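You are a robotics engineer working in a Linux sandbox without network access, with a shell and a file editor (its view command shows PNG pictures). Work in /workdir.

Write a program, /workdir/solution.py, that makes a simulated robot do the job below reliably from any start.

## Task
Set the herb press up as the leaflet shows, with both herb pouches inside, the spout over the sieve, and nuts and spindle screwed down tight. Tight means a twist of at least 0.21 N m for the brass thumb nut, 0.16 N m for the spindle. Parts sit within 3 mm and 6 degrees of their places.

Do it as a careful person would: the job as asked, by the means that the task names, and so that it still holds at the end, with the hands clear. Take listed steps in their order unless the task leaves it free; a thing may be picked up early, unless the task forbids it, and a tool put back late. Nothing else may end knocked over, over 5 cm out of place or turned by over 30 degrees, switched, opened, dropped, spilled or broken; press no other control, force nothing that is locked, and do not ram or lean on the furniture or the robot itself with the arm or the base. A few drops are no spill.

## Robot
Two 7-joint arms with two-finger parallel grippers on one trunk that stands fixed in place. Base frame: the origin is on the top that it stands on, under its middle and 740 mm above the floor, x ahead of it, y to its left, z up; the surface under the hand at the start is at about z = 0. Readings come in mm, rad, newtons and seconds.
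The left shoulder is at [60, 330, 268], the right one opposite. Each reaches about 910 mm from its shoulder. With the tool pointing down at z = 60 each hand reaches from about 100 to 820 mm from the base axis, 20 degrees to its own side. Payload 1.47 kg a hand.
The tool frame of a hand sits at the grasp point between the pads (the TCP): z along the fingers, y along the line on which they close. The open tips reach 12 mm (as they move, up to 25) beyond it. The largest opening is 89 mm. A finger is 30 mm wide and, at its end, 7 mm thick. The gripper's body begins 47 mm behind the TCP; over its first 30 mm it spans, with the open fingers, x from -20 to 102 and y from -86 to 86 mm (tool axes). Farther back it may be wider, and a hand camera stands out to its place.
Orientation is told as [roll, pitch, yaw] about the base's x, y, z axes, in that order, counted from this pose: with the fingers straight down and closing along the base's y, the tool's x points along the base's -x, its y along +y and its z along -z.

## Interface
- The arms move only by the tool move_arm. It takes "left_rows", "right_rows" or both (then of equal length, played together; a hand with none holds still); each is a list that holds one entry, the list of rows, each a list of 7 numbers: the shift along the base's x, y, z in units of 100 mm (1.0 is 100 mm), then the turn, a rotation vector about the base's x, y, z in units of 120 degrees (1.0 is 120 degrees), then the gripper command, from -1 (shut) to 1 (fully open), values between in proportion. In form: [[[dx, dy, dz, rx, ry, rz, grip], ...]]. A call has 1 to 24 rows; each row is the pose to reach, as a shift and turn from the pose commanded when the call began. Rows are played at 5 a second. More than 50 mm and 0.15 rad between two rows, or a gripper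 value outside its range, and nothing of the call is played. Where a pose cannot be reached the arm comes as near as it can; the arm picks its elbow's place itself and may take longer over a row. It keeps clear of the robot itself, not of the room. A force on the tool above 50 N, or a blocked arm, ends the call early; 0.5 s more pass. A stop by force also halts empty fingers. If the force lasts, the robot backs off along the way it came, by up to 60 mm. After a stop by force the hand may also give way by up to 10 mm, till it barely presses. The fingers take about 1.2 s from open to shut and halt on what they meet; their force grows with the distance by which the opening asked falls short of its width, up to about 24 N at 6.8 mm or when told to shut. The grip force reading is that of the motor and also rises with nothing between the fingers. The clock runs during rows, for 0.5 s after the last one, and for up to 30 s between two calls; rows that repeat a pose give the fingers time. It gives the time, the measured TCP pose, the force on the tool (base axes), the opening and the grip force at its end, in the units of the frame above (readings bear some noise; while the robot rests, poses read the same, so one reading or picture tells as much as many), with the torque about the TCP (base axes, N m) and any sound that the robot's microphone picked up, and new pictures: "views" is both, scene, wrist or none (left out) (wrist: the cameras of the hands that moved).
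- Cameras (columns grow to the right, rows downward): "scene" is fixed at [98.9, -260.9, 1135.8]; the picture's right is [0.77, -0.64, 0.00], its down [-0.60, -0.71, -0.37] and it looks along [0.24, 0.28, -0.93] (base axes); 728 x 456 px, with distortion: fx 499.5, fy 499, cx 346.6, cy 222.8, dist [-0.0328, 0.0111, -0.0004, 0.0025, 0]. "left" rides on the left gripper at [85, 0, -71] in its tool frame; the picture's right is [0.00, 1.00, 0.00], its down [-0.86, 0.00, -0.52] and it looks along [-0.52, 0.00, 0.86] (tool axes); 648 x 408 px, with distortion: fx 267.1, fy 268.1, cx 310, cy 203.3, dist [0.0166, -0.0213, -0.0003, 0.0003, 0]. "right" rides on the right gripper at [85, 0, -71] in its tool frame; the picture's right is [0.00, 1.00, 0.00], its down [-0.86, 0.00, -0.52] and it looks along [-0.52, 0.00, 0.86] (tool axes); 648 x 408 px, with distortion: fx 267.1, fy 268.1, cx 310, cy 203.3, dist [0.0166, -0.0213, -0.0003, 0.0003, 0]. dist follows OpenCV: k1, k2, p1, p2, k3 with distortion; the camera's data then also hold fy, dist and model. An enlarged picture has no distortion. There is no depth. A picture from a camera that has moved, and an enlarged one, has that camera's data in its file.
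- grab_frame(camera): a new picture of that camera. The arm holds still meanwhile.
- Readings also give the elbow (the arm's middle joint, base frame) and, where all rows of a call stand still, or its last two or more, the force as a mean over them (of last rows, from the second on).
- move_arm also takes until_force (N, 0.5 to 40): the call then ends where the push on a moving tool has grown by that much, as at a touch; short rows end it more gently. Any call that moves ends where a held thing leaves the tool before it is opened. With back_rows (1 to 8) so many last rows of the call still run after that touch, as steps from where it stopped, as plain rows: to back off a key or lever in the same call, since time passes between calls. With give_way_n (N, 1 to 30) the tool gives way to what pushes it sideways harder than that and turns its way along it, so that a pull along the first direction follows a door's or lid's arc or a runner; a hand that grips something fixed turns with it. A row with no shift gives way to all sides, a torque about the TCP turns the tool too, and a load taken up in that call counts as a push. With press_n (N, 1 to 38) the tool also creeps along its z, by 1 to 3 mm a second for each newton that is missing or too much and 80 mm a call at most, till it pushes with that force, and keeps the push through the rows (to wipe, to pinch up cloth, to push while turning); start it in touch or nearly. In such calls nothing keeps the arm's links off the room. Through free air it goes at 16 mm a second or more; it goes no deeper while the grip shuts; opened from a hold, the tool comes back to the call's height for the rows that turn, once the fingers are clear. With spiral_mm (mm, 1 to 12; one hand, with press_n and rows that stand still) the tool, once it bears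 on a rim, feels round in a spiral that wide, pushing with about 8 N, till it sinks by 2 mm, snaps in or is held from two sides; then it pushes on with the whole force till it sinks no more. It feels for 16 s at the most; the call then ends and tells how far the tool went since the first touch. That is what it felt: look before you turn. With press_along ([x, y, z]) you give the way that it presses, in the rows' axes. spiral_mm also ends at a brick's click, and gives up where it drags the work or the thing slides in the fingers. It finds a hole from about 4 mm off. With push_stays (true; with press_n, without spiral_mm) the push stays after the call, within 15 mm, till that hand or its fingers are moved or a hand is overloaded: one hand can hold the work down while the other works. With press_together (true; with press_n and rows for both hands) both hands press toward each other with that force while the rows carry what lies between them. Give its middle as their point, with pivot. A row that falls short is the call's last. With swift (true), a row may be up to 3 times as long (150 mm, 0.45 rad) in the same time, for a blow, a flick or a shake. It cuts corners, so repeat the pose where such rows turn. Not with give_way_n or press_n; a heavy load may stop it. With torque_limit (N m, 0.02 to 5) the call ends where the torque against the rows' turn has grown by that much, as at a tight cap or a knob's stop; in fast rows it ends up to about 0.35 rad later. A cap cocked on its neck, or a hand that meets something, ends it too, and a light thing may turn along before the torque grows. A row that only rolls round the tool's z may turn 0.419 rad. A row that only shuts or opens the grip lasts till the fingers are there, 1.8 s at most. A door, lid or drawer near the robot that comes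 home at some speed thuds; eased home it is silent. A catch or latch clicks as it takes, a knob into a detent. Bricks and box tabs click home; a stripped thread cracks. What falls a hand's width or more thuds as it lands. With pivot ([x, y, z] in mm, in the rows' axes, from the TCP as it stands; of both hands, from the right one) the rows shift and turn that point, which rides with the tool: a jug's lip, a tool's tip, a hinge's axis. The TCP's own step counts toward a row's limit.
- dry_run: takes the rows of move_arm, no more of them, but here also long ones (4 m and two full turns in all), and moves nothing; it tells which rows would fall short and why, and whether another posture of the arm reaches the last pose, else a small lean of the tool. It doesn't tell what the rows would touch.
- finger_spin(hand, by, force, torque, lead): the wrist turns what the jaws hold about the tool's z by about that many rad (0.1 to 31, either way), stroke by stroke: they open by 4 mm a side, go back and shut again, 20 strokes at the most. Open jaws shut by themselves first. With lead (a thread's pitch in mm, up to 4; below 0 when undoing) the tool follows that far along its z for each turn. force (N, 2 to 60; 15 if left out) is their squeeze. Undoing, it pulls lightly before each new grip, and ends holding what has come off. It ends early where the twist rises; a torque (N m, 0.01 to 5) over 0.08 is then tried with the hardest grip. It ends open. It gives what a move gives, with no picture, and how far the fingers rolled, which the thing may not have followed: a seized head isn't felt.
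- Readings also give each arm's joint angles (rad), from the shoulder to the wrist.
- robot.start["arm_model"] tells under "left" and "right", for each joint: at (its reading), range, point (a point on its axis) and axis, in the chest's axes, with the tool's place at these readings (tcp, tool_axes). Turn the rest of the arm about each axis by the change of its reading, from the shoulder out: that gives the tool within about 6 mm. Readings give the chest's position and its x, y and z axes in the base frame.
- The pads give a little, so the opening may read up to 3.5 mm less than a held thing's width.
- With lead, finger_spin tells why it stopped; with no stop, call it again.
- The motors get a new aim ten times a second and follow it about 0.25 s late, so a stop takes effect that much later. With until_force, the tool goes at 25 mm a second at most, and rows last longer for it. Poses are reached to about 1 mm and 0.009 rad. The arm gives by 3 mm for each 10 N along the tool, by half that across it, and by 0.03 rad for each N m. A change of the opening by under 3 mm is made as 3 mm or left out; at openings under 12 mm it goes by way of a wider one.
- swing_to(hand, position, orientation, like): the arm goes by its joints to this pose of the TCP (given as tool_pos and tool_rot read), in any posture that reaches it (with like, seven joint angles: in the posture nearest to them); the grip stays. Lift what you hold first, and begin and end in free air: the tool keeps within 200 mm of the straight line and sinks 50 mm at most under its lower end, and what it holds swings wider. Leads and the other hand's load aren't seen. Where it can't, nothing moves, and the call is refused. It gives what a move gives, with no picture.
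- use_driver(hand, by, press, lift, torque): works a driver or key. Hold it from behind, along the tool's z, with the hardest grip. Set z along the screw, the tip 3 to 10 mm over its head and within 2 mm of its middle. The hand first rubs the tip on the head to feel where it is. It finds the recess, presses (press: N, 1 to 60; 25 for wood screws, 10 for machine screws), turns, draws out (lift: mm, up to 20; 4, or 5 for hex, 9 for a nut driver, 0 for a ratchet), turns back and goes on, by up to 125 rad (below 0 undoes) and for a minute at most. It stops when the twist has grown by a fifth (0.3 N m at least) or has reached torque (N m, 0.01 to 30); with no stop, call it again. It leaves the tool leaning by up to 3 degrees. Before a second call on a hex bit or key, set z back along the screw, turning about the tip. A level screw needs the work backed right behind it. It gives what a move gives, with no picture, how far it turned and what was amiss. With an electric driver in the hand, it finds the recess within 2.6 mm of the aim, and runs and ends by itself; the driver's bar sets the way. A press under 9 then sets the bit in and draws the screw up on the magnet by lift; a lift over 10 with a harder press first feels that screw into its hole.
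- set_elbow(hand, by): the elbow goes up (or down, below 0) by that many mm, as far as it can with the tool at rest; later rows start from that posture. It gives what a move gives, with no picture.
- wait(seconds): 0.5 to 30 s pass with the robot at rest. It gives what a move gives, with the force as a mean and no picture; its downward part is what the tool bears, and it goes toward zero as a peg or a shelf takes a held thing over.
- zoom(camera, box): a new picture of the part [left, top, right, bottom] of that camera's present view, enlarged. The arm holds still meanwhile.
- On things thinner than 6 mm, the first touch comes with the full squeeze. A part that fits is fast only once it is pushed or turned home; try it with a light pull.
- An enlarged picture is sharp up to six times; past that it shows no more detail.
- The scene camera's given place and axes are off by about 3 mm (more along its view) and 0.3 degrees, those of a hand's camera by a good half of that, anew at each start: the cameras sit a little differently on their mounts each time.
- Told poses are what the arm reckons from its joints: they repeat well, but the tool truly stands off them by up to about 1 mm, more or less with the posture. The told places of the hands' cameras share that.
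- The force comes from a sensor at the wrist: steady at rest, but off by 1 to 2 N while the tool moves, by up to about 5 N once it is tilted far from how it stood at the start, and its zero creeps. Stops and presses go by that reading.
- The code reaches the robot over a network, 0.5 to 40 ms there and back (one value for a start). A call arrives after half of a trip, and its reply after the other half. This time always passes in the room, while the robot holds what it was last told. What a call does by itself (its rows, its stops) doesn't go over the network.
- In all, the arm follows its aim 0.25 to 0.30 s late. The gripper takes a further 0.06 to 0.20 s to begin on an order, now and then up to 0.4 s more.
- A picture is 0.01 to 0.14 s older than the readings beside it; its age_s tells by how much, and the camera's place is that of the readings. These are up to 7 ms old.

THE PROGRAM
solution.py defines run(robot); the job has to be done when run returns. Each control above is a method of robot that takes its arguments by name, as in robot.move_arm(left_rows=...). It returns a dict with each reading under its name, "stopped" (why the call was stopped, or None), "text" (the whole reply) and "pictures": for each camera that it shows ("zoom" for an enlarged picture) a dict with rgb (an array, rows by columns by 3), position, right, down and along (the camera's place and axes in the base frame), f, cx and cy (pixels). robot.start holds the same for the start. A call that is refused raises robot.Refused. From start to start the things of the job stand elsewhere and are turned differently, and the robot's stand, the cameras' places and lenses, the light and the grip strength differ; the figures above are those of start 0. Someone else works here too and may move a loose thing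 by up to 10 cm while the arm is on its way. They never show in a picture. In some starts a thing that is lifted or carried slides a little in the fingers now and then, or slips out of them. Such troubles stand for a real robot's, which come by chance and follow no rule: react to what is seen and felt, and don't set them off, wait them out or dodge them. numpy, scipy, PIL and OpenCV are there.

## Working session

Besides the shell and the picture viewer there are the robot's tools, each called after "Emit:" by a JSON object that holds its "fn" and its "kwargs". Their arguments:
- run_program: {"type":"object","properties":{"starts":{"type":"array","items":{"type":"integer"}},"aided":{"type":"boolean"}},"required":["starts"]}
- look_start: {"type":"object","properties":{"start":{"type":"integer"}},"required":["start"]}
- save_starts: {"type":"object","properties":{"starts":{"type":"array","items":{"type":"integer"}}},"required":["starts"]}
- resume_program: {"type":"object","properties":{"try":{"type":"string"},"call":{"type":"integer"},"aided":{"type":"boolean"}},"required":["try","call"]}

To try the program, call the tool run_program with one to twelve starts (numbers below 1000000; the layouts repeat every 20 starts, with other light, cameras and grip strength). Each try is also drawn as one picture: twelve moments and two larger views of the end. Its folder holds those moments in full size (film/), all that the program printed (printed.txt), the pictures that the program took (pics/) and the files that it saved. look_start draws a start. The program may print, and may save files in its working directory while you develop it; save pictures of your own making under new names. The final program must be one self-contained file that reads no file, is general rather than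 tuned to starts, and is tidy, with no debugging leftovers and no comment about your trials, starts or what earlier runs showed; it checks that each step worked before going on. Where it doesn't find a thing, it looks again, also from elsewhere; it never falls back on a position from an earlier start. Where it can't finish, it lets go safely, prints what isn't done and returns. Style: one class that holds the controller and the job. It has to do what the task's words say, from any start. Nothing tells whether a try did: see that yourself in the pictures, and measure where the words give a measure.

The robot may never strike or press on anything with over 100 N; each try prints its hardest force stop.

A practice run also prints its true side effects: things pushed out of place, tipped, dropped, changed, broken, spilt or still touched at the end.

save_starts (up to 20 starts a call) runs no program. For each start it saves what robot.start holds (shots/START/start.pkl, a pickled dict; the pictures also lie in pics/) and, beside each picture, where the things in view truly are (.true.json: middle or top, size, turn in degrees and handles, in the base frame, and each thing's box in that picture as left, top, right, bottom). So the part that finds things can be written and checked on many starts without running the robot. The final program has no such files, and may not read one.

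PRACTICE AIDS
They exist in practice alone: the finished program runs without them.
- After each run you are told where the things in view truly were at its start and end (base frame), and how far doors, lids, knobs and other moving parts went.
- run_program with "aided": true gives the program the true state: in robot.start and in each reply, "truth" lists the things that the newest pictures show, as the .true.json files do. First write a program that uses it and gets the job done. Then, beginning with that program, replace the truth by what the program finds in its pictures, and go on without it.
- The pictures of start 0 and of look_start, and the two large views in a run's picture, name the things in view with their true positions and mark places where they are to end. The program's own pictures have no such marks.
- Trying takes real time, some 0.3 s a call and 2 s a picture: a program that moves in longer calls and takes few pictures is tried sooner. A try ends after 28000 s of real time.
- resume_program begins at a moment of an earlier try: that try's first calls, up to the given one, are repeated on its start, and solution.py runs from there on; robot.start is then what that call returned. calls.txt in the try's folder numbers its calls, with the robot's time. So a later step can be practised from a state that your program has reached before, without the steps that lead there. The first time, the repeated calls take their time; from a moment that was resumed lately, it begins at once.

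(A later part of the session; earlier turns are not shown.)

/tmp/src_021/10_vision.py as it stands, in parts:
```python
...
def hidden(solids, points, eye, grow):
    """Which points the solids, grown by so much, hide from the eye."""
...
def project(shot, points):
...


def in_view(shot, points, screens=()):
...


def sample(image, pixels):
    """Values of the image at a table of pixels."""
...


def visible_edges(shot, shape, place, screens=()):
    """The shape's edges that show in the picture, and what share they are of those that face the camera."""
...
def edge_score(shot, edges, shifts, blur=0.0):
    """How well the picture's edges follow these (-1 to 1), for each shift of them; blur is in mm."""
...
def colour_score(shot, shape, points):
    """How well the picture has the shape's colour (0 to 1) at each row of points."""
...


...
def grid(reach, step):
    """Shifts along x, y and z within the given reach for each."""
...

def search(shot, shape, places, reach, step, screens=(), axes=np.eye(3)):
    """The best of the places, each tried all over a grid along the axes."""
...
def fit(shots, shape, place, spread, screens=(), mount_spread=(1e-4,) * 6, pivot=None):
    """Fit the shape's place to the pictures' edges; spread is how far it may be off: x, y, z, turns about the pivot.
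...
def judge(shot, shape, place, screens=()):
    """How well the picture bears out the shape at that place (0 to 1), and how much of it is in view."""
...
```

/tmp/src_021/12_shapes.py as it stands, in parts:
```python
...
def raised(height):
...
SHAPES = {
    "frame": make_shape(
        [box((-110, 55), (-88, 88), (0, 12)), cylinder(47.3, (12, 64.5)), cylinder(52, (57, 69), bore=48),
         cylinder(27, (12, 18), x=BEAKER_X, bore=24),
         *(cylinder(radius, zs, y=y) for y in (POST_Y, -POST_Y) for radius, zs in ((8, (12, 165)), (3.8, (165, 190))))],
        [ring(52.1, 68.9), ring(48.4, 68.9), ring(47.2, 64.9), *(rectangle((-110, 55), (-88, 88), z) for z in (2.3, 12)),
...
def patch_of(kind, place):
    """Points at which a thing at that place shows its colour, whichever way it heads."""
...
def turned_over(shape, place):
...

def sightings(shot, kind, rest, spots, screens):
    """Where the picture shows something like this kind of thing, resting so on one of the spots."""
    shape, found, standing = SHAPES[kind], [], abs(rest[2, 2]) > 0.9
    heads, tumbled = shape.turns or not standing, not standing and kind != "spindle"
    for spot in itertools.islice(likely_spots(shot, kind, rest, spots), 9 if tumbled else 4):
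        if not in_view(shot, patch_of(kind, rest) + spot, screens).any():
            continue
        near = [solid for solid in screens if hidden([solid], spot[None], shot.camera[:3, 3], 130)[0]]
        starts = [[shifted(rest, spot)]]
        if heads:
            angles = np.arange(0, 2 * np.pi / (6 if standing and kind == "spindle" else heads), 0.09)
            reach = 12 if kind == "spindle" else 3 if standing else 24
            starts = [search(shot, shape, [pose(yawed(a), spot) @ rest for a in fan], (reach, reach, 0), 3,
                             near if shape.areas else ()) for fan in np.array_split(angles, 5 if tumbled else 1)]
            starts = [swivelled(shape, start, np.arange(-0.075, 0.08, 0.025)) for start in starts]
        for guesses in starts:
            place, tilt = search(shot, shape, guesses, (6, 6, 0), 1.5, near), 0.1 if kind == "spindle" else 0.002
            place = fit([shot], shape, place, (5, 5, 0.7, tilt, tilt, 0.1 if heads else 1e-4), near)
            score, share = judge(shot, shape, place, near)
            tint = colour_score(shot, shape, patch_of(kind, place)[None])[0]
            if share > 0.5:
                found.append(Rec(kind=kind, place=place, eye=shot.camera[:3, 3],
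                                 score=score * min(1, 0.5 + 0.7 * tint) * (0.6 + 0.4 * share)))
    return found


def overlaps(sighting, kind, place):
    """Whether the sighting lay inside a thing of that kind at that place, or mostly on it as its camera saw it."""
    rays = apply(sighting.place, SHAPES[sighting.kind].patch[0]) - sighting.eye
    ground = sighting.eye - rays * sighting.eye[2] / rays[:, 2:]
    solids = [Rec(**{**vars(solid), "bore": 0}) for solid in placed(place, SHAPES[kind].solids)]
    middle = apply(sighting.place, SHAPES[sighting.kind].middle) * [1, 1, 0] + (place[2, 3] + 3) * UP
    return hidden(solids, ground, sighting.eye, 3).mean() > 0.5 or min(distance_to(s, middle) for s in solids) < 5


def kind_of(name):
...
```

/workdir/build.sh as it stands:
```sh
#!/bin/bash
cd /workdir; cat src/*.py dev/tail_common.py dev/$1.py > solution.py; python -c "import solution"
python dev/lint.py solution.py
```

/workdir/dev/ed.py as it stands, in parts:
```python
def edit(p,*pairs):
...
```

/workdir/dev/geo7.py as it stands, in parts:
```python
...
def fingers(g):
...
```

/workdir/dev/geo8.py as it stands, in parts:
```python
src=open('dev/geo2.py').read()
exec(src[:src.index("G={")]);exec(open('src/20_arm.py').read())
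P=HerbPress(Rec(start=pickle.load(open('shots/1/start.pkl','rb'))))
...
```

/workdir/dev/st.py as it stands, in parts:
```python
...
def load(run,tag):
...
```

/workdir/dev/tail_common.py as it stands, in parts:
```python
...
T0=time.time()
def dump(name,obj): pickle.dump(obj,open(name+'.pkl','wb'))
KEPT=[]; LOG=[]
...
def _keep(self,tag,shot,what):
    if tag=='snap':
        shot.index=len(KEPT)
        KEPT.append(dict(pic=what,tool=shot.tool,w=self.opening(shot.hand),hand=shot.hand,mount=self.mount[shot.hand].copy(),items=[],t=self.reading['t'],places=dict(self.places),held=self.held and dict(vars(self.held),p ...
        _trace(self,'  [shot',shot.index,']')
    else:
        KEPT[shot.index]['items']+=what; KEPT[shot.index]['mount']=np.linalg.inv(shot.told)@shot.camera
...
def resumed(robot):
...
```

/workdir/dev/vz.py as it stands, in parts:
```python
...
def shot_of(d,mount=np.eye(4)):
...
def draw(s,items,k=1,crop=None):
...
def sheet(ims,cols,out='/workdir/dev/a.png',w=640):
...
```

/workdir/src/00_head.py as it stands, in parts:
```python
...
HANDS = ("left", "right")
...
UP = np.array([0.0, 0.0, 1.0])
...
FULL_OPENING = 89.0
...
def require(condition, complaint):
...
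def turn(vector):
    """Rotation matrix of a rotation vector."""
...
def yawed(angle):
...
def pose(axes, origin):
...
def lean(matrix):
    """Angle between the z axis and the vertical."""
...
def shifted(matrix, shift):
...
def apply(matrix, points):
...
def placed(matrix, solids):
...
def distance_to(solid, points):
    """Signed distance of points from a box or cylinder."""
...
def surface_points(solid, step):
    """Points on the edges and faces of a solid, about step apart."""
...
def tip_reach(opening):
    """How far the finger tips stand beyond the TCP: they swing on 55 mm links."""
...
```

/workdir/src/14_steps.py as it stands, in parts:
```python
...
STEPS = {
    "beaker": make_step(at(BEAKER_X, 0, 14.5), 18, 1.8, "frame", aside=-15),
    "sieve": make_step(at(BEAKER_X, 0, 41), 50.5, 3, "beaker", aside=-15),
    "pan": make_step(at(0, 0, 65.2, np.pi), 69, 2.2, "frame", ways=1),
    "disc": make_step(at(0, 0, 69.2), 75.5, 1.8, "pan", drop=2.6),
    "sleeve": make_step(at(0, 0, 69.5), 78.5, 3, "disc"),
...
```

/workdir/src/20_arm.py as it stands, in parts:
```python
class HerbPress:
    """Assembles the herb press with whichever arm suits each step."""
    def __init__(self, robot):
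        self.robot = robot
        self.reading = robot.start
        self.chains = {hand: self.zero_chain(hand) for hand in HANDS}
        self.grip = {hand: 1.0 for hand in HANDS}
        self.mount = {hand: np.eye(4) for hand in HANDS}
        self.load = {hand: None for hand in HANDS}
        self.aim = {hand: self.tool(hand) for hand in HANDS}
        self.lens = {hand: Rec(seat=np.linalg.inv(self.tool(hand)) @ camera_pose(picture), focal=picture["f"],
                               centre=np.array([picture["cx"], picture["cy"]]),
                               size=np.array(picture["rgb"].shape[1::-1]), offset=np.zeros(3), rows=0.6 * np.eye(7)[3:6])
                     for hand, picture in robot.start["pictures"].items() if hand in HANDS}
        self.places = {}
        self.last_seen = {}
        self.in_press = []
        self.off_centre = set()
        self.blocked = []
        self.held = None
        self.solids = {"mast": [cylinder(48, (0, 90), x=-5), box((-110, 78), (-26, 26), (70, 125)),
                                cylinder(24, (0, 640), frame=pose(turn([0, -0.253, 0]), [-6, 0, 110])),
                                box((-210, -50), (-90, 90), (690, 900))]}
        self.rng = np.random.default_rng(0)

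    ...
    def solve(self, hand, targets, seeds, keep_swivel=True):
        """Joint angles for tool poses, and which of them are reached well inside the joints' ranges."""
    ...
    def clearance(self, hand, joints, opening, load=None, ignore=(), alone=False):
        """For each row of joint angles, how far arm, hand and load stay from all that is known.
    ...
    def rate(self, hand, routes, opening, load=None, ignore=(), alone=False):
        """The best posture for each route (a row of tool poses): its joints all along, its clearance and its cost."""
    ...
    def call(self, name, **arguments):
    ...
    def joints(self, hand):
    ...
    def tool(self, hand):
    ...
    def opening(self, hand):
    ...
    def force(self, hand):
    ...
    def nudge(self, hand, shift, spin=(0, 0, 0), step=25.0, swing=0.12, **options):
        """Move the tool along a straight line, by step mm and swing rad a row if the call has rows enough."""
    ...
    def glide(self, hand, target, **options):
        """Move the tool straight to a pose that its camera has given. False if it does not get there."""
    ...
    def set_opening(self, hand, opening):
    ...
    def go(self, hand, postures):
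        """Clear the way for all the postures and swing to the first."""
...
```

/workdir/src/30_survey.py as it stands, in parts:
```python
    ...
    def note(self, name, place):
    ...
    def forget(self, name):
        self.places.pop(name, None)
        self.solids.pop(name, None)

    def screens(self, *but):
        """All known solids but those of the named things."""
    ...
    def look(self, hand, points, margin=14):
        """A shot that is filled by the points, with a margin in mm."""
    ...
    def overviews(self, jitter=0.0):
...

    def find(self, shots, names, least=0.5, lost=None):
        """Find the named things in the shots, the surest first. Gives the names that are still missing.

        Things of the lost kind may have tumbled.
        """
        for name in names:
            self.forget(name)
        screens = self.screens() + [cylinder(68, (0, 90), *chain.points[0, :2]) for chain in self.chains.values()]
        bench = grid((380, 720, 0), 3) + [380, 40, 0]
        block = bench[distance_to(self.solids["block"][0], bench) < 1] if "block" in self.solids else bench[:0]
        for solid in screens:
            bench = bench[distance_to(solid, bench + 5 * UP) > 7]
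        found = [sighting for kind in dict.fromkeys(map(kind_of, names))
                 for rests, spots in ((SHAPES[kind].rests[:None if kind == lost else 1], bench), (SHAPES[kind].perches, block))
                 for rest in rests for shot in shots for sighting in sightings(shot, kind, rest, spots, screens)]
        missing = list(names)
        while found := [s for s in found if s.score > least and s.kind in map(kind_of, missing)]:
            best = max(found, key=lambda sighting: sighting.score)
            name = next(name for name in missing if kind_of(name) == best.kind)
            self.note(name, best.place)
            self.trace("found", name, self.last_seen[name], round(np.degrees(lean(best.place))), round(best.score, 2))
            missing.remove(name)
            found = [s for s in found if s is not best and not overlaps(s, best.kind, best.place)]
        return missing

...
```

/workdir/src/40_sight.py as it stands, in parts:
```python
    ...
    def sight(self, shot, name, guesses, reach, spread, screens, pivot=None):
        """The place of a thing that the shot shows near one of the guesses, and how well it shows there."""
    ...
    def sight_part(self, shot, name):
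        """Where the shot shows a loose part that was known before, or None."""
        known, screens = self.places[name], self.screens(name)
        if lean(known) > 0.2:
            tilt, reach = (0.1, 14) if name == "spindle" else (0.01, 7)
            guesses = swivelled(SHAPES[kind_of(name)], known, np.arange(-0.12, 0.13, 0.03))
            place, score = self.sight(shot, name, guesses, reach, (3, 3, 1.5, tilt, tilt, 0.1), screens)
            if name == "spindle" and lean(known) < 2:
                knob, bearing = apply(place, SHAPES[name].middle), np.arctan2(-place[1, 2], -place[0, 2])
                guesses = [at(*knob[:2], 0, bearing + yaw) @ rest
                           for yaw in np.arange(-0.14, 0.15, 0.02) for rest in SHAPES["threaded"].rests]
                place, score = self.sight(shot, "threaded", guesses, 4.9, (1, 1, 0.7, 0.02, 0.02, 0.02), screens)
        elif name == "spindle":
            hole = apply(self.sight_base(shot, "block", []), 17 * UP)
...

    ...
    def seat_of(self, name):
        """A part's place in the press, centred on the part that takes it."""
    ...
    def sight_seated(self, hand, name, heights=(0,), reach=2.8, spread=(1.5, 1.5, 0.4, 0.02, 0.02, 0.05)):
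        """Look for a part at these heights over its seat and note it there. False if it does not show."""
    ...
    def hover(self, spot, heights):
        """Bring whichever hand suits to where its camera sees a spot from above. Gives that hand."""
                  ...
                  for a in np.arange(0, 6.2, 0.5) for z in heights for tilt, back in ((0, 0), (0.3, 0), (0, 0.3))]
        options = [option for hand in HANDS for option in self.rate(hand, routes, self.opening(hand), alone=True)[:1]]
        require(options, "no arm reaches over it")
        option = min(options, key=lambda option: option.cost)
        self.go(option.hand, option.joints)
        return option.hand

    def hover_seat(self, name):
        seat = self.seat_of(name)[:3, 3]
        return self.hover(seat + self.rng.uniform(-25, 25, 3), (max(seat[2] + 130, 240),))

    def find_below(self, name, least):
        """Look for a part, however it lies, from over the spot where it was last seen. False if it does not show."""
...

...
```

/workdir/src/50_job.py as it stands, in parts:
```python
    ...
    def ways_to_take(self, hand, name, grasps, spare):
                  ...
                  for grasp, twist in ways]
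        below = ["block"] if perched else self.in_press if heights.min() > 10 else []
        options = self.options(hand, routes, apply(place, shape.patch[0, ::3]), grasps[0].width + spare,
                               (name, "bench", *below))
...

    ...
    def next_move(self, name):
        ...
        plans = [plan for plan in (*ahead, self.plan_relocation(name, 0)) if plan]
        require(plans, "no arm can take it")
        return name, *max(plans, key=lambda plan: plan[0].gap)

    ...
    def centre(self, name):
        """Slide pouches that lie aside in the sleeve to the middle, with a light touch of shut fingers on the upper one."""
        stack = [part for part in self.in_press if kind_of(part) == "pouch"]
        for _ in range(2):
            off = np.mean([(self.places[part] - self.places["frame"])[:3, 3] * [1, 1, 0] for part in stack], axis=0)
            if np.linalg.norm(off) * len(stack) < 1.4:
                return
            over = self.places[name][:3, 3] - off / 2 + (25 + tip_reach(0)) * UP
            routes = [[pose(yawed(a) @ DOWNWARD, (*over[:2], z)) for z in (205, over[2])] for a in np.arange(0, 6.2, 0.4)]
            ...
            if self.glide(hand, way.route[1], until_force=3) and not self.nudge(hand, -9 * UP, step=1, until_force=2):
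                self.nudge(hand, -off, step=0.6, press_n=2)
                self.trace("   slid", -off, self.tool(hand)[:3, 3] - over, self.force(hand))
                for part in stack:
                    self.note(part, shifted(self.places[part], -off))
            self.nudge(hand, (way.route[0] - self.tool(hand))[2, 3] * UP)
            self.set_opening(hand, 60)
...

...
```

```bash
cd /workdir; head -3 runs/024_start45/calls.txt; sed -n 44,56p runs/024_start45/calls.txt | cut -c1-200; for r in runs/01[5-9]_* runs/020_* runs/024_*; do [ -f $r/log.txt ] || continue; awk -v r=$r '/ lifted /{tl=$1} / grip /{tg=$1} /calibrated/{fr=$4" "$5" "$6} /left the tool|slipped on the way|slipped over|not show in the fingers/{if(!pend){pend=1; msg=$0; dt=$1-tg}} /ERROR/{if(pend){name=$3}} /found|seated/{ if(pend && name!="" && index($0,name)){print substr(r,6), "dt",dt, "fr",fr, $0; pend=0; name=""}}' $r/log.txt | sed 's/ \+/ /g' | cut -c1-130; done
```

```text
1 1.4 s swing_to
2 1.4 s zoom
3 1.5 s zoom
44 68.6 s zoom
45 71.5 s swing_to
46 74.2 s swing_to
47 77.0 s swing_to
48 77.0 s zoom
49 77.0 s zoom
50 108.9 s swing_to
51 110.3 s swing_to
52 111.7 s swing_to
53 113.2 s move_arm
54 113.2 s zoom
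55 114.3 s move_arm
56 118.2 s move_arm
016_start4 dt 10 fr [395.89 -60.42 0.04] 234 found nut 2 [ 132.76 -295.42 8. ] 180 0.81
017_start0 dt 0 fr [396.02 -60.1 -0. 116 found beaker [230.82 109.12 17.96] 0 0.95
017_start0 dt 0 fr [396.02 -60.1 -0. 292 found pan [288.49 164.93 12.08] 0 0.79
017_start0 dt 2 fr [396.02 -60.1 -0. 440 found pouch 1 [397.95 354.98 9.8 ] 0 0.83
019_start0 dt 0 fr [395.91 -60.17 -0.02] 162 found sieve [267.1 265.7 10.43] 180 0.75
019_start1 dt 4 fr [345.8 40.11 0. 137 found beaker [393.72 212.86 21.59] 90 0.76
019_start11 dt 3 fr [ 295.84 -110.12 284 found disc [264.89 195.31 4.43] 0 0.75
019_start11 dt 2 fr [ 295.84 -110.12 390 found disc [339.65 81.03 4.41] 0 0.83
019_start13 dt 0 fr [346.07 39.92 -0.01] 204 found pan [381.58 274.26 12.26] 0 0.69
019_start13 dt 14 fr [346.07 39.92 -0.01] 435 found plunger [391.76 237.58 18.17] 0 0.82
019_start16 dt 9 fr [395.83 -60.79 -0.06] 332 seated pouch 1 29 29
019_start2 dt 1 fr [396.36 -59.72 0.04] 312 found pouch 2 [483.75 136.23 9.76] 0 0.85
019_start2 dt 0 fr [396.36 -59.72 0.04] 435 found nut 1 [ 413.81 -250.85 14.69] 90 0.7
019_start5 dt 0 fr [397.16 -59.48 0.07] 216 found sleeve [296. 156.13 29.04] 90 0.71
019_start9 dt 0 fr [296.45 -9.6 0.01] 192 found pan [296.43 193.84 12.17] 0 0.76
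020_start23 dt 3 fr [395.25 239.93 -0.03] 568 seated nut 1 [ 0.55 0.64 10.27] [ 0.16 0.16 -0. ] 0.28
020_start23 dt 10 fr [395.25 239.93 -0.03] 1073 seated spindle [ 0.65 -0.95 16.37] [-0.26 0.04 1.34] 0.71
020_start30 dt 0 fr [346.95 -9.7 0.06] 154 found sieve [526.84 49.98 10.66] 0 0.81
020_start30 dt 1 fr [346.95 -9.7 0.06] 177 found sieve [524.04 -20.57 10.56] 180 0.69
020_start30 dt 0 fr [346.95 -9.7 0.06] 511 found plunger [ 209.14 -247.15 18.03] 0 0.75
020_start30 dt 14 fr [346.95 -9.7 0.06] 630 found crossbar [519.97 65.62 7.9 ] 0 0.87
020_start36 dt 0 fr [396.09 -59.4 0.04] 388 found crossbar [ 413.51 -362.08 7.95] 0 0.9
020_start38 dt 2 fr [396.2 -60.72 -0. 658 ERROR nut 2 the nut 2 was not found
024_start42 dt 5 fr [396.91 -60.27 0.05] 220 found disc [349.87 237.18 4.43] 0 0.8
024_start42 dt 0 fr [396.91 -60.27 0.05] 271 found sleeve [608.04 128.35 31.68] 0 0.87
024_start42 dt 2 fr [396.91 -60.27 0.05] 703 found nut 2 [ 446.77 -294.89 7.95] 0 0.8
024_start45 dt 3 fr [395.63 -60.75 -0.06] 129 seated beaker [ 2.49 -0.73 0.01] [0.09 0.01 0. ] 0.29
024_start46 dt 2 fr [395.86 -59.48 -0.01] 263 found sleeve [ 340.66 -205.26 31.18] 0 0.8
024_start46 dt 0 fr [395.86 -59.48 -0.01] 290 found sleeve [ 342.29 -206.06 31.39] 0 0.89
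024_start46 dt 8 fr [395.86 -59.48 -0.01] 474 seated pouch 2 [-1.12 -0.16]
024_start49 dt 1 fr [295.57 -10.03 -0.03] 353 found sleeve [525.61 214.51 31.01] 0 0.68
024_start49 dt 7 fr [295.57 -10.03 -0.03] 553 found plunger [473.87 152.17 18.25] 0 0.9
024_start49 dt 3 fr [295.57 -10.03 -0.03] 579 found plunger [396.83 62.97 18.13] 0 0.88
024_start49 dt 0 fr [295.57 -10.03 -0.03] 703 found nut 1 [ 383.68 -245.67 38.02] 0 0.9
```

```bash
cd /workdir; cat > dev/t_pouch.py <<'EOF'
def run(robot):
    self=resumed(robot); name=self.in_press[-1]; F=self.places['frame']
    hand=min(HANDS,key=lambda h:np.linalg.norm((self.tool(h)-F)[:2,3]))
    def tr(): return [np.array(t['centre'])[:2]-F[:2,3].round() for t in sorted(self.call('grab_frame',camera=hand).get('truth',[]),key=lambda t:t['centre'][2]) if 'pouch' in t['name'] or 'sleeve' in t['name']]
    self.sight_seated(hand,name); print(tr(),(self.places[name]-F)[:2,3])
    axes=self.tool(hand)[:3,:3]; top=pose(axes,(*F[:2,3],205))
    for d,n,step in (((3,0),2,.6),((-2,0),2,.6),((0,3),2,.6),((0,-3),1,.6),((3,0),1,.6),((-3,0),3.5,.6),((0,-3),3.5,.6),((0,3),2,.2)):
        d=np.array([*d,0.]); over=pose(axes,(*(F[:2,3]-d[:2]/2),98.6+25+tip_reach(0)))
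        self.set_opening(hand,0); self.glide(hand,top); self.glide(hand,over,until_force=3); self.nudge(hand,-9*UP,step=1,until_force=2); a=self.tool(hand)[:3,3]; f0=self.force(hand)
        self.nudge(hand,d,step=step,press_n=n); b=self.tool(hand)[:3,3]; f=self.force(hand)
        self.nudge(hand,(205-b[2])*UP); self.set_opening(hand,60); self.sight_seated(hand,name)
        print(d[:2],n,'tool',b-a,f0,f,'truth',*tr(),'seen',(self.places[name]-F)[:2,3])
EOF
./build.sh t_pouch
```

```text
NO ATTRIBUTE probe
```

Emit:
{"fn": "resume_program", "kwargs": {"try": "020_start37", "call": 247, "aided": true}}

```text
start 37: the program ran to its end; ended at 465 s after 74 calls; force stops 0; side effects: none; picture: runs/025_start37/film.png
truly, at the start (base frame, mm): white beaker middle [377.0, 293.0, 18.0], turned 54.0 degrees; red sieve middle [117.0, 209.0, 11.0], turned 119.0 degrees; drip pan middle [354.0, 120.0, 12.0], turned -25.0 degrees; drain disc middle [510.0, 158.0, 5.0], turned -36.0 degrees; perforated sleeve middle [476.0, 48.0, 31.0], turned 67.0 degrees; herb pouch middle [461.0, -135.0, 10.0], turned -41.0 degrees; herb pouch middle [182.0, -32.0, 10.0], turned -30.0 degrees; white plunger middle [177.0, -414.0, 18.0], turned 22.0 degrees; green crossbar middle [315.0, -382.0, 8.0], turned 96.0 degrees; brass thumb nut middle [436.0, -295.0, 38.0], turned 90.0 degrees; brass thumb nut middle [436.0, -345.0, 38.0], turned 81.0 degrees; spindle middle [420.0, -446.0, 23.0], turned 36.0 degrees; press frame middle [319.0, -110.0, 95.0], turned -90.0 degrees; press leaflet middle [593.0, -417.0, 133.0], turned -89.0 degrees
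truly, at the end (base frame, mm): white beaker middle [267.0, -110.0, 33.0], turned -68.0 degrees; red sieve middle [267.0, -109.0, 52.0], turned 40.0 degrees; drip pan middle [330.0, -110.0, 78.0], turned -91.0 degrees; drain disc middle [346.0, -111.0, 75.0], turned -15.0 degrees; perforated sleeve middle [345.0, -111.0, 101.0], turned 47.0 degrees; herb pouch middle [344.0, -112.0, 109.0], turned 1.0 degrees; herb pouch middle [347.0, -111.0, 89.0], turned 5.0 degrees; white plunger middle [177.0, -414.0, 18.0], turned 22.0 degrees; green crossbar middle [315.0, -382.0, 8.0], turned 96.0 degrees; brass thumb nut middle [436.0, -295.0, 38.0], turned 90.0 degrees; brass thumb nut middle [436.0, -345.0, 38.0], turned 81.0 degrees; spindle middle [420.0, -446.0, 23.0], turned 36.0 degrees; press frame middle [319.0, -110.0, 95.0], turned -90.0 degrees; press leaflet middle [593.0, -417.0, 133.0], turned -89.0 degrees
resumed /workdir/runs/020_start37/state_plunger.pkl
[array([ 2., -1.]), array([0., 0.]), array([-3., -1.])] [-1.59  0.27]
[3. 0.] 2 tool [ 2.6 -0.4 -0.4] [-0.4 -0.2  1.2] [-0.7 -0.6  2.3] truth [ 3. -1.] [0. 0.] [-1. -1.] seen [-0.12 -0.05]
[-2.  0.] 2 tool [-1.6  0.1 -0.4] [-0.6 -0.1  0.7] [0.7 0.2 2.5] truth [ 2. -1.] [0. 0.] [-3. -1.] seen [-1.88 -0.29]
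[0. 3.] 2 tool [ 0.3  3.  -0.3] [-0.2  0.   1.1] [-0.7 -1.   2.5] truth [ 2. -1.] [0. 0.] [-2.  1.] seen [-1.75  2.1 ]
[ 0. -3.] 1 tool [-0.4 -3.  -0.2] [-0.2  0.2  1.1] [0.  0.8 1.8] truth [ 2. -1.] [0. 0.] [-3. -1.] seen [-1.58 -0.35]
[3. 0.] 1 tool [ 3.1 -0.2  0. ] [-0.6 -0.1  1.1] [-0.7 -0.2  0.5] truth [ 2. -1.] [0. 0.] [-1. -2.] seen [ 0.1  -0.53]
[-3.  0.] 3.5 tool [-2.  -0.2 -0.1] [-0.3 -0.2  1. ] [ 1.  -0.1  2.8] truth [ 1. -1.] [-1. -1.] [-3. -2.] seen [-1.65 -0.84]
[ 0. -3.] 3.5 tool [ 0.1 -2.2 -0.4] [-0.5  0.   1. ] [-1.   0.5  4.1] truth [ 1. -2.] [-1. -1.] [-2. -3.] seen [-1.5  -2.02]
[0. 3.] 2 tool [0.5 2.6 0.1] [-0.3 -0.2  0.5] [-0.3 -0.3  1.2] truth [ 1. -1.] [-1. -1.] [-2. -2.] seen [-1.   -0.64]
```

```bash
cd /workdir; cat > /tmp/e1.py <<'EOF'
exec(open('/workdir/dev/ed.py').read())
edit('src/50_job.py',
('''        """Slide pouches that lie aside in the sleeve to the middle, with a light touch of shut fingers on the upper one."""
        stack = [part for part in self.in_press if kind_of(part) == "pouch"]
        for _ in range(2):
            off = np.mean([(self.places[part] - self.places["frame"])[:3, 3] * [1, 1, 0] for part in stack], axis=0)
            if np.linalg.norm(off) * len(stack) < 1.4:
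                return
''','''        """Slide a pouch that lies aside in the sleeve to the middle, with a light touch of the shut fingers."""
        for _ in range(3):
            off = (self.places[name] - self.places["frame"])[:3, 3] * [1, 1, 0]
            if np.linalg.norm(off) < 1.4:
                return
            off *= 1 + 0.6 / np.linalg.norm(off)        # it gives a little before it follows
'''),
('''                self.nudge(hand, -off, step=0.6, press_n=2)
                self.trace("   slid", -off, self.tool(hand)[:3, 3] - over, self.force(hand))
                for part in stack:
                    self.note(part, shifted(self.places[part], -off))
''','''                self.nudge(hand, -off, step=0.6, press_n=1.5)
                self.trace("   slid", -off, self.tool(hand)[:3, 3] - over, self.force(hand))
'''))
EOF
python /tmp/e1.py; cat dev/vz.py dev/multi.py; python dev/multi.py 024_start45:24,28 raw cols=2 w=640
```

```text
import sys,time,pickle,glob
sys.path.insert(0,'/workdir/dev')
for f in sorted(glob.glob('/workdir/src/[01]*.py')): exec(open(f).read())
np.set_printoptions(precision=2,suppress=True,linewidth=170)
from data import *
def shot_of(d,mount=np.eye(4)):
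    s=make_shot(d['pic'],mount); s.screens=placed(d['tool'],hand_solids(d.get('w',89))[:-2]); s.rgb=d['pic']['rgb']; return s
def draw(s,items,k=1,crop=None):
    im=cv2.resize(s.rgb[:,:,::-1],None,fx=k,fy=k,interpolation=cv2.INTER_CUBIC); U=[]
    for j,(shape,place,*scr) in enumerate(items):
        e,_=visible_edges(s,shape,place,*scr); u=project(s,apply(place,e[0])); U.append(u)
        for p in u: cv2.circle(im,tuple(np.round(((p+.5)*k-.5)*16).astype(int)),10,[(255,0,255),(255,255,0),(0,255,255),(0,0,255)][j%4],-1,cv2.LINE_AA,4)
    if crop and len(np.vstack(U)):
        U=np.vstack(U)*k; c=(U.max(0)+U.min(0))/2; r=max(np.ptp(U,axis=0)/[1.58,1])*.6
        M=np.array([[1,0,-c[0]+r*1.58],[0,1,-c[1]+r]],float); im=cv2.warpAffine(im,M,(int(r*3.16),int(r*2)))
    return im
def sheet(ims,cols,out='/workdir/dev/a.png',w=640):
    ims=[cv2.resize(i,(w,int(w*.633)),interpolation=cv2.INTER_AREA) for i in ims]
    while len(ims)%cols: ims.append(ims[0]*0)
    cv2.imwrite(out,np.vstack([np.hstack(ims[i:i+cols]) for i in range(0,len(ims),cols)]))
def rest_of(t):
    k=t['kind']; c=t['c']
    if k=='spindle':
        if t['tilt']<20: return pose(np.eye(3),[c[0],c[1],4])
        return None
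    if k=='crossbar': return pose(yawed(t['yaw']+np.pi/2),[c[0],c[1],0])
    if k=='leaflet': return pose(yawed(t['yaw']+np.pi/2),[c[0]-96,c[1],0])
    return pose(yawed(t['yaw']),[c[0],c[1],30 if k=='nut' else 0])
# usage: multi.py run:i,j run:k ... [raw] [cols=3] [w=600]
exec(open('/workdir/dev/vz.py').read())
opt=dict(a.split('=') for a in sys.argv[1:] if '=' in a); ims=[]
for a in sys.argv[1:]:
    if ':' not in a: continue
    run,ids=a.split(':'); K=pickle.load(open(f'/workdir/runs/{run}/kept.pkl','rb'))
    for i in map(int,ids.split(',')):
        d=K[i]; s=shot_of(d,d['mount']); items=[] if 'raw' in sys.argv else d['items']
        sol=lambda but:[x for n,P in list(d['places'].items())+list(d['items']) if n!=but and n not in('leaflet',) for x in placed(P,SHAPES[kind_of(n)].solids)]
        im=draw(s,[(SHAPES[kind_of(n)],P,sol(n)) for n,P in items],2); cv2.putText(im,run[-2:]+':'+str(i),(5,40),0,1.4,(0,255,255),3); ims.append(im)
    del K
sheet(ims,int(opt.get('cols',3)),w=int(opt.get('w',600)))
```

View /workdir/dev/a.png

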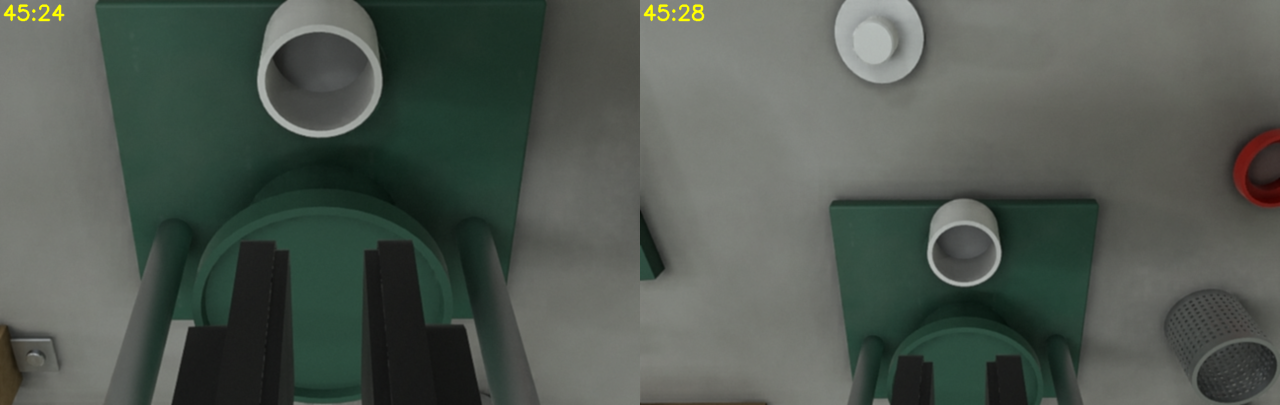

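```bash
cd /workdir; cat > /tmp/e1.py <<'EOF'
exec(open('/workdir/dev/ed.py').read())
edit('src/12_shapes.py',
('''def overlaps(sighting, kind, place):
''','''def without_edges(shot, things):
    """The shot with the edges of known things (pairs of shape and place) wiped out."""
    wiped, solids = np.ones(shot.size[::-1], np.float32), [solid for shape, place in things for solid in placed(place, shape.solids)]
    for shape, place in things:
        points = apply(place, visible_edges(shot, shape, place)[0][0])
        for point in points[~hidden(solids, points, shot.camera[:3, 3], -1.5)]:
            radius = 1.7 * shot.focal / np.linalg.norm(point - shot.camera[:3, 3])
            cv2.circle(wiped, np.round(project(shot, point)).astype(int), round(radius), 0, -1)
    field = shot.field(0) * wiped[..., None]
    return Rec(**{**vars(shot), "field": functools.cache(lambda spread: cv2.GaussianBlur(field, (0, 0), max(spread, 0.1)))})


def reliefs(solids, centre):
    """Maps of the solids' height round the centre, 2 mm to a pixel: of the low ones, and with those that overhang them."""
    ground, maps = grid((220, 220, 0), 2) + centre, []
    for ceiling in (160, 260):
        heights = np.zeros(len(ground), np.float32)
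        for solid in solids:
            low, high = np.sort(surface_points(solid, 1000)[:, 2])[[0, -1]]
            if low < ceiling and high < 260:
                under = distance_to(solid, ground + solid.frame[2, 3] * UP) < 2.5
                heights[under] = np.maximum(heights[under], high)
        maps.append(heights.reshape(221, 221).T.copy())
    return maps


def propped_sightings(shot, kind, centre, screens):
    """Where the picture shows this kind of thing near the centre, lying at any angle on the screens or against them."""
    shape, maps, spots, starts = SHAPES[kind], reliefs(screens, centre), grid((120, 120, 0), 3), []
    near = sample(cv2.dilate(maps[1], np.ones((27, 27))), spots[None, :, :2] / 2 + 110)[0] > 0
    for axes in (yawed(a) @ turn([0, tilt, 0]) for tilt in np.linspace(0, np.pi, 13)
                 for a in np.linspace(0, 2 * np.pi, max(1, round(24 * np.sin(tilt))), endpoint=False)):
        place = pose(axes, centre - axes @ shape.middle)
        outline = apply(place, shape.bounds) - centre
        shifts = np.unique(np.vstack([
            spots[near] + (sample(heights, (spots[near, None] + outline)[..., :2] / 2 + 110) - outline[:, 2]).max(1)[:, None] * UP
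            for heights in maps]), axis=0)
        shifts = shifts[(shifts[:, 2] + outline[:, 2].min() > 1) | (abs(axes[2, 2]) < 0.99)]
        shifts = shifts[in_view(shot, shifts + centre)]
        patch = patch_of(kind, place)
        shifts = shifts[colour_score(shot, shape, patch[::len(patch) // 6] + shifts[:, None]) > 0.3] if len(shifts) else shifts
        edges = visible_edges(shot, shape, shifted(place, shifts.mean(0)))[0] if len(shifts) else np.zeros((2, 0, 3))
        if edges.shape[1] > 10:
            scores = edge_score(shot, apply(place, edges[:, ::1 + edges.shape[1] // 70]), shifts, 1.2)
            starts += [(scores[i], shifted(place, shifts[i])) for i in np.argsort(-scores)[:1]]
    found = []
    for _, start in sorted(starts, key=lambda start: -start[0])[:14]:
        rolls = np.arange(0, 2 * np.pi / (6 if kind == "spindle" else 1), 0.12) if shape.turns else [0]
        place = search(shot, shape, [start @ pose(yawed(a), (0, 0, 0)) for a in rolls], (3, 3, 3), 1.5, screens)
        for _ in range(2):
            place = fit([shot], shape, place, (3, 3, 3, 0.1, 0.1, 0.1), screens)
        found.append(rated(shot, kind, place, screens))
    return found


def overlaps(sighting, kind, place):
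'''),
('''            score, share = judge(shot, shape, place, near)
            tint = colour_score(shot, shape, patch_of(kind, place)[None])[0]
            if share > 0.5:
                found.append(Rec(kind=kind, place=place, eye=shot.camera[:3, 3],
                                 score=score * min(1, 0.5 + 0.7 * tint) * (0.6 + 0.4 * share)))
''','''            found.append(rated(shot, kind, place, near))
'''),
('''def sightings(shot, kind, rest, spots, screens):
''','''def rated(shot, kind, place, screens):
    """A sighting, scored by its edges, its colour and how much of it is in view."""
    score, share = judge(shot, SHAPES[kind], place, screens)
    tint = colour_score(shot, SHAPES[kind], patch_of(kind, place)[None])[0]
    return Rec(kind=kind, place=place, eye=shot.camera[:3, 3],
               score=(share > 0.5) * score * min(1, 0.5 + 0.7 * tint) * (0.6 + 0.4 * share))


def sightings(shot, kind, rest, spots, screens):
'''))
EOF
python /tmp/e1.py; cat > dev/pr1.py <<'EOF'
exec(open('/workdir/dev/vz.py').read())
K=pickle.load(open(f'/workdir/runs/{sys.argv[1]}/kept.pkl','rb')); name=sys.argv[2]; ims=[]
for i in map(int,sys.argv[3].split(',')):
    d=K[i]; s=shot_of(d,d['mount']); P={n:p for n,p in d['places'].items() if n!=name}
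    things=[(SHAPES[kind_of(n)],p) for n,p in P.items()]; scr=[x for sh,p in things for x in placed(p,sh.solids)]
    t0=time.time(); w=without_edges(s,things); c=apply(P['frame'],[-40,0,0])
    F=sorted(propped_sightings(w,kind_of(name),c,scr),key=lambda f:-f.score)
    print(i,round(time.time()-t0,1),[(apply(f.place,SHAPES[f.kind].middle).round(),round(np.degrees(lean(f.place))),round(f.score,2)) for f in F[:6]])
    ims.append(draw(s,[(SHAPES[kind_of(name)],F[0].place,scr)],2))
sheet(ims,2)
EOF
python dev/pr1.py 024_start45 beaker 24,28
```

```text
24 12.7 [(array([301., -60.,  38.]), 0, np.float64(0.48)), (array([310., -58.,  38.]), 161, np.float64(0.31)), (array([292., -47.,  43.]), 31, np.float64(0.25)), (array([303., -55.,  44.]), 164, np.float64(0.24)), (array([298., -65.,  36.]), 164, np.float64(0.23)), (array([304., -65.,  37.]), 163, np.float64(0.2))]
28 12.7 [(array([300., -60.,  39.]), 0, np.float64(0.53)), (array([291., -60.,  37.]), 28, np.float64(0.41)), (array([289., -59.,  40.]), 106, np.float64(0.39)), (array([305., -65.,  38.]), 165, np.float64(0.36)), (array([294., -59.,  31.]), 159, np.float64(0.32)), (array([299., -64.,  39.]), 169, np.float64(0.31))]
```

```bash
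cd /workdir; cat > /tmp/e1.py <<'EOF'
exec(open('/workdir/dev/ed.py').read())
edit('src/12_shapes.py',
('''def propped_sightings(shot, kind, centre, screens):
    """Where the picture shows this kind of thing near the centre, lying at any angle on the screens or against them."""
    shape, maps, spots, starts = SHAPES[kind], reliefs(screens, centre), grid((120, 120, 0), 3), []
''','''def propped_sightings(shot, kind, centre, things):
    """Where the picture shows this kind of thing near the centre, lying at any angle on or against the known things."""
    screens, wiped = [solid for shape, place in things for solid in placed(place, shape.solids)], without_edges(shot, things)
    shape, maps, spots, starts = SHAPES[kind], reliefs(screens, centre), grid((120, 120, 0), 3), []
'''),
('scores = edge_score(shot, apply(place, edges[:, ::1','scores = edge_score(wiped, apply(place, edges[:, ::1'),
('''        found.append(rated(shot, kind, place, screens))
''','''        plain, fresh = (rated(some, kind, place, screens) for some in (shot, wiped))
        found.append(Rec(**{**vars(plain), "score": min(plain.score, 1.4 * fresh.score), "propped": True}))
'''),
('''    return Rec(kind=kind, place=place, eye=shot.camera[:3, 3],
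               score=(share''','''    return Rec(kind=kind, place=place, eye=shot.camera[:3, 3], propped=False,
               score=(share'''))
edit('src/20_arm.py',('        self.off_centre = set()\n','        self.off_centre = set()\n        self.propped = set()\n'))
edit('src/30_survey.py',
('''        self.solids.pop(name, None)
''','''        self.solids.pop(name, None)
        self.propped.discard(name)
'''),
('''    def find(self, shots, names, least=0.5, lost=None):
''','''    def find(self, shots, names, least=0.5, lost=None, around=None):
'''),
('''        Things of the lost kind may have tumbled.
''','''        Things of the lost kind may have tumbled; around a given spot, they may also lie on other things.
'''),
('''        missing = list(names)
''','''        if around is not None and lost != "crossbar" and all(sighting.score < 0.7 for sighting in found):
            found += propped_sightings(shots[-1], lost, around * [1, 1, 0],
                                       [(SHAPES[kind_of(name)], place) for name, place in self.places.items()])
            self.trace("   propped", [(apply(f.place, SHAPES[f.kind].middle).round(), round(np.degrees(lean(f.place))), round(float(f.score), 2), f.propped) for f in sorted(found, key=lambda f: -f.score)[:3]])
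        missing = list(names)
'''),
('''            self.note(name, best.place)
''','''            self.note(name, best.place)
            if best.propped:
                self.propped.add(name)
'''))
s=open('/workdir/src/40_sight.py').read()
a=s.index('    def find_below(self')
s=s[:a]+'''    def find_below(self, name, spot, least, aside=0.0):
        """Look for a part, however it lies, from over a spot or from so far aside. False if it does not show."""
        kind, before = kind_of(name), self.places.get(name)
        try:
            shape, hand = SHAPES[kind], self.hover(spot * [1, 1, 0] + aside * yawed(self.rng.uniform(0, 7))[0], (240, 290, 330))
        except RuntimeError:
            return before is not None
        wide = self.look(hand, spot[None] * [1, 1, 0], 150)
        if self.find([wide], [name], least - 0.08, kind, spot):
            return False
        close = self.look(hand, self.last_seen[name][None], 65)
        if self.find([wide, close], [name], least, kind, self.last_seen[name]):
            return False
        place = self.places[name]
        if shape.marks is not None and abs(place[2, 2]) > 0.8:
            plain, marked = sorted((place, turned_over(shape, place)), key=lambda face: apply(face, shape.marks)[0, :, 2].mean())
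            score = edge_score(close, apply(marked, shape.marks), grid((2.5, 2.5, 0), 0.5)).max()
            self.trace("   marks", round(score, 2))
            self.note(name, marked if score > 0.4 else plain)
        elif kind == "disc" and before is not None and place[:3, 2] @ before[:3, 2] < 0:
            self.note(name, turned_over(shape, place))      # on its edge, its outline does not tell the faces apart
        return True

    def look_for(self, name):
        """Find a part again: by turns from over the spot where it was, and all over the bench."""
        spot, loose = self.last_seen.get(name), [other for other in STEPS if other not in self.in_press]
        for aside, least in ((0, 0.55), (90, 0.55), (110, 0.5), (110, 0.43)):
            if spot is not None and self.find_below(name, spot, least, aside):
                return
            self.find(self.overviews(0.7 * aside), loose, lost=kind_of(name))
            if name in self.places and self.find_below(name, self.last_seen[name], least):
                return
        raise RuntimeError(f"the {name} was not found")
'''
open('/workdir/src/40_sight.py','w').write(s)
edit('src/40_sight.py',
('''        if lean(known) > 0.2:
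            tilt, reach''','''        if name in self.propped:
            place, score = self.sight(shot, name, [known @ raised(z) for z in (0, -2, 2)], 7, (2, 2, 2, 0.06, 0.06, 0.06), screens)
        elif lean(known) > 0.2:
            tilt, reach'''),
('''for option in self.rate(hand, routes, self.opening(hand), alone=True)[:1]]
''','''for option in self.rate(hand, routes, FULL_OPENING, alone=True)[:1]]
'''),
('''        self.go(option.hand, option.joints)
        return option.hand
''','''        self.go(option.hand, option.joints)
        if self.opening(option.hand) < 40:
            self.set_opening(option.hand, 70)
        return option.hand
'''))
edit('src/50_job.py',
('''        below = ["block"] if perched else self.in_press if heights.min() > 10 else []
''','''        seated = np.linalg.norm((place - self.seat_of(name))[:2, 3]) < 10
        below = ["block"] if perched else self.in_press if seated else []
'''))
EOF
python /tmp/e1.py; grep -n "find_below\|overviews(" src/*.py
```

```text
src/30_survey.py:61:    def overviews(self, jitter=0.0):
src/30_survey.py:156:            found = self.find_fixture(shots, kind) or self.find_fixture(self.overviews(60), kind)
src/30_survey.py:164:            self.find(shots + self.overviews(70), list(STEPS))
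src/40_sight.py:142:    def find_below(self, name, spot, least, aside=0.0):
src/40_sight.py:169:            if spot is not None and self.find_below(name, spot, least, aside):
src/40_sight.py:171:            self.find(self.overviews(0.7 * aside), loose, lost=kind_of(name))
src/40_sight.py:172:            if name in self.places and self.find_below(name, self.last_seen[name], least):
```

```bash
cd /workdir; cat > /tmp/e1.py <<'EOF'
exec(open('/workdir/dev/ed.py').read())
edit('src/50_job.py',
('''        require(plans, "no arm can take it")
''','''        if not plans:
            self.forget(name)       # it may have been mistaken
            self.last_seen[name] = self.places["frame"][:3, 3]
            raise RuntimeError("no arm can take it")
'''))
edit('dev/tail_common.py',("items=[],t=self.reading['t'],","items=[],truth=self.reading.get('truth'),t=self.reading['t'],"))
EOF
python /tmp/e1.py; cat > dev/t_drop.py <<'EOF'
WORD=dict(nut='thumb')
_line_up=HerbPress.line_up
def line_up(self,way):
    name=self.held.name; R=self.test_rng
    if way.step.base=='frame' and name in self.to_drop:
        self.to_drop.remove(name); h=way.hand
        for _ in range(30):
            d=np.array([*R.uniform(-38,38,2),R.uniform(0,25)])
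            if np.hypot(*d[:2])>12 and self.clearance(h,self.solve(h,np.array([shifted(self.tool(h),d*k) for k in (.5,1)]),np.tile(self.joints(h),(2,1)))[0],self.opening(h)+8,self.load[h]).min()>5: break
        else: d=np.zeros(3)
        self.nudge(h,d); self.set_opening(h,self.opening(h)+8); self.call('wait',seconds=2)
        k=kind_of(name); T={str(t['centre']):t for c in (h,'scene') for t in self.call('grab_frame',camera=c).get('truth',[]) if WORD.get(k,k) in t['name']}
        self.trace('DROP',name,d.round(),[(np.round(np.array(t['centre'])-self.places['frame'][:3,3]),t.get('tilt')) for t in T.values()])
        raise RuntimeError('test drop')
    return _line_up(self,way)
HerbPress.line_up=line_up
def run(robot):
    self=HerbPress(robot); self.test_rng=R=np.random.default_rng(int(robot.start['pictures']['scene']['rgb'].sum()))
    self.to_drop=[n for n in STEPS if R.random()<dict(crossbar=0.0,pan=.15,nut=.5,spindle=.6).get(kind_of(n),.33)]; self.trace('will drop',self.to_drop)
    import builtins; pr=builtins.print; out=[]
    globals()['print']=lambda *a: out.append(' '.join(map(str,a)))
    try: self.run()
    except Exception as e: out.append(traceback.format_exc()[-500:])
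    dump('kept',KEPT); pr(out[-1][-300:],round(time.time()-T0))
EOF
./build.sh t_drop; python dev/pr1.py 2>&1 | tail -1; sed -i 's/t0=time.time(); w=without_edges(s,things); /t0=time.time(); /; s/propped_sightings(w,kind_of(name),c,scr)/propped_sightings(s,kind_of(name),c,things)/' dev/pr1.py; python dev/pr1.py 024_start45 beaker 24,28; python - <<'EOF'
import json,glob
f=glob.glob('/workdir/shots/0/pics/*scene*.true.json')[0]; print(json.load(open(f))[:1] if isinstance(json.load(open(f)),list) else str(json.load(open(f)))[:600])
EOF
```

```text
NO ATTRIBUTE probe
NO ATTRIBUTE test_rng
NO ATTRIBUTE to_drop
IndexError: list index out of range
24 12.5 [(array([301., -60.,  38.]), 0, np.float64(0.67)), (array([302., -61.,  40.]), 170, np.float64(0.26)), (array([303., -61.,  40.]), 169, np.float64(0.26)), (array([302., -58.,  42.]), 165, np.float64(0.24)), (array([301., -64.,  38.]), 164, np.float64(0.24)), (array([292., -49.,  42.]), 27, np.float64(0.24))]
28 12.1 [(array([300., -60.,  39.]), 0, np.float64(0.74)), (array([303., -57.,  36.]), 171, np.float64(0.47)), (array([293., -68.,  35.]), 106, np.float64(0.43)), (array([304., -64.,  37.]), 168, np.float64(0.42)), (array([301., -57.,  36.]), 166, np.float64(0.39)), (array([296., -61.,  33.]), 163, np.float64(0.36))]
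{'time_s': 0.0, 'things': [{'name': 'white beaker', 'centre': [112.0, 159.0, 18.0], 'size': [44.0, 44.0, 36.0], 'yaw': -20.0, 'tilt': 0, 'foot_top_z': [0.0, 36.0], 'box': [227, 256, 248, 278]}, {'name': 'red sieve', 'centre': [225.0, 249.0, 11.0], 'size': [47.0, 47.0, 21.0], 'yaw': 23.0, 'tilt': 0, 'foot_top_z': [0.0, 21.0], 'box': [244, 202, 264, 221]}, {'name': 'drip pan', 'centre': [423.0, 173.0, 12.0], 'size': [92.0, 123.0, 24.0], 'yaw': 94.0, 'tilt': 0, 'foot_top_z': [0.0, 24.0], 'box': [314, 171, 355, 209]}, {'name': 'drain disc', 'centre': [538.0, 318.0, 5.0], 'size': [49.0, 49.0, 9.0],
```

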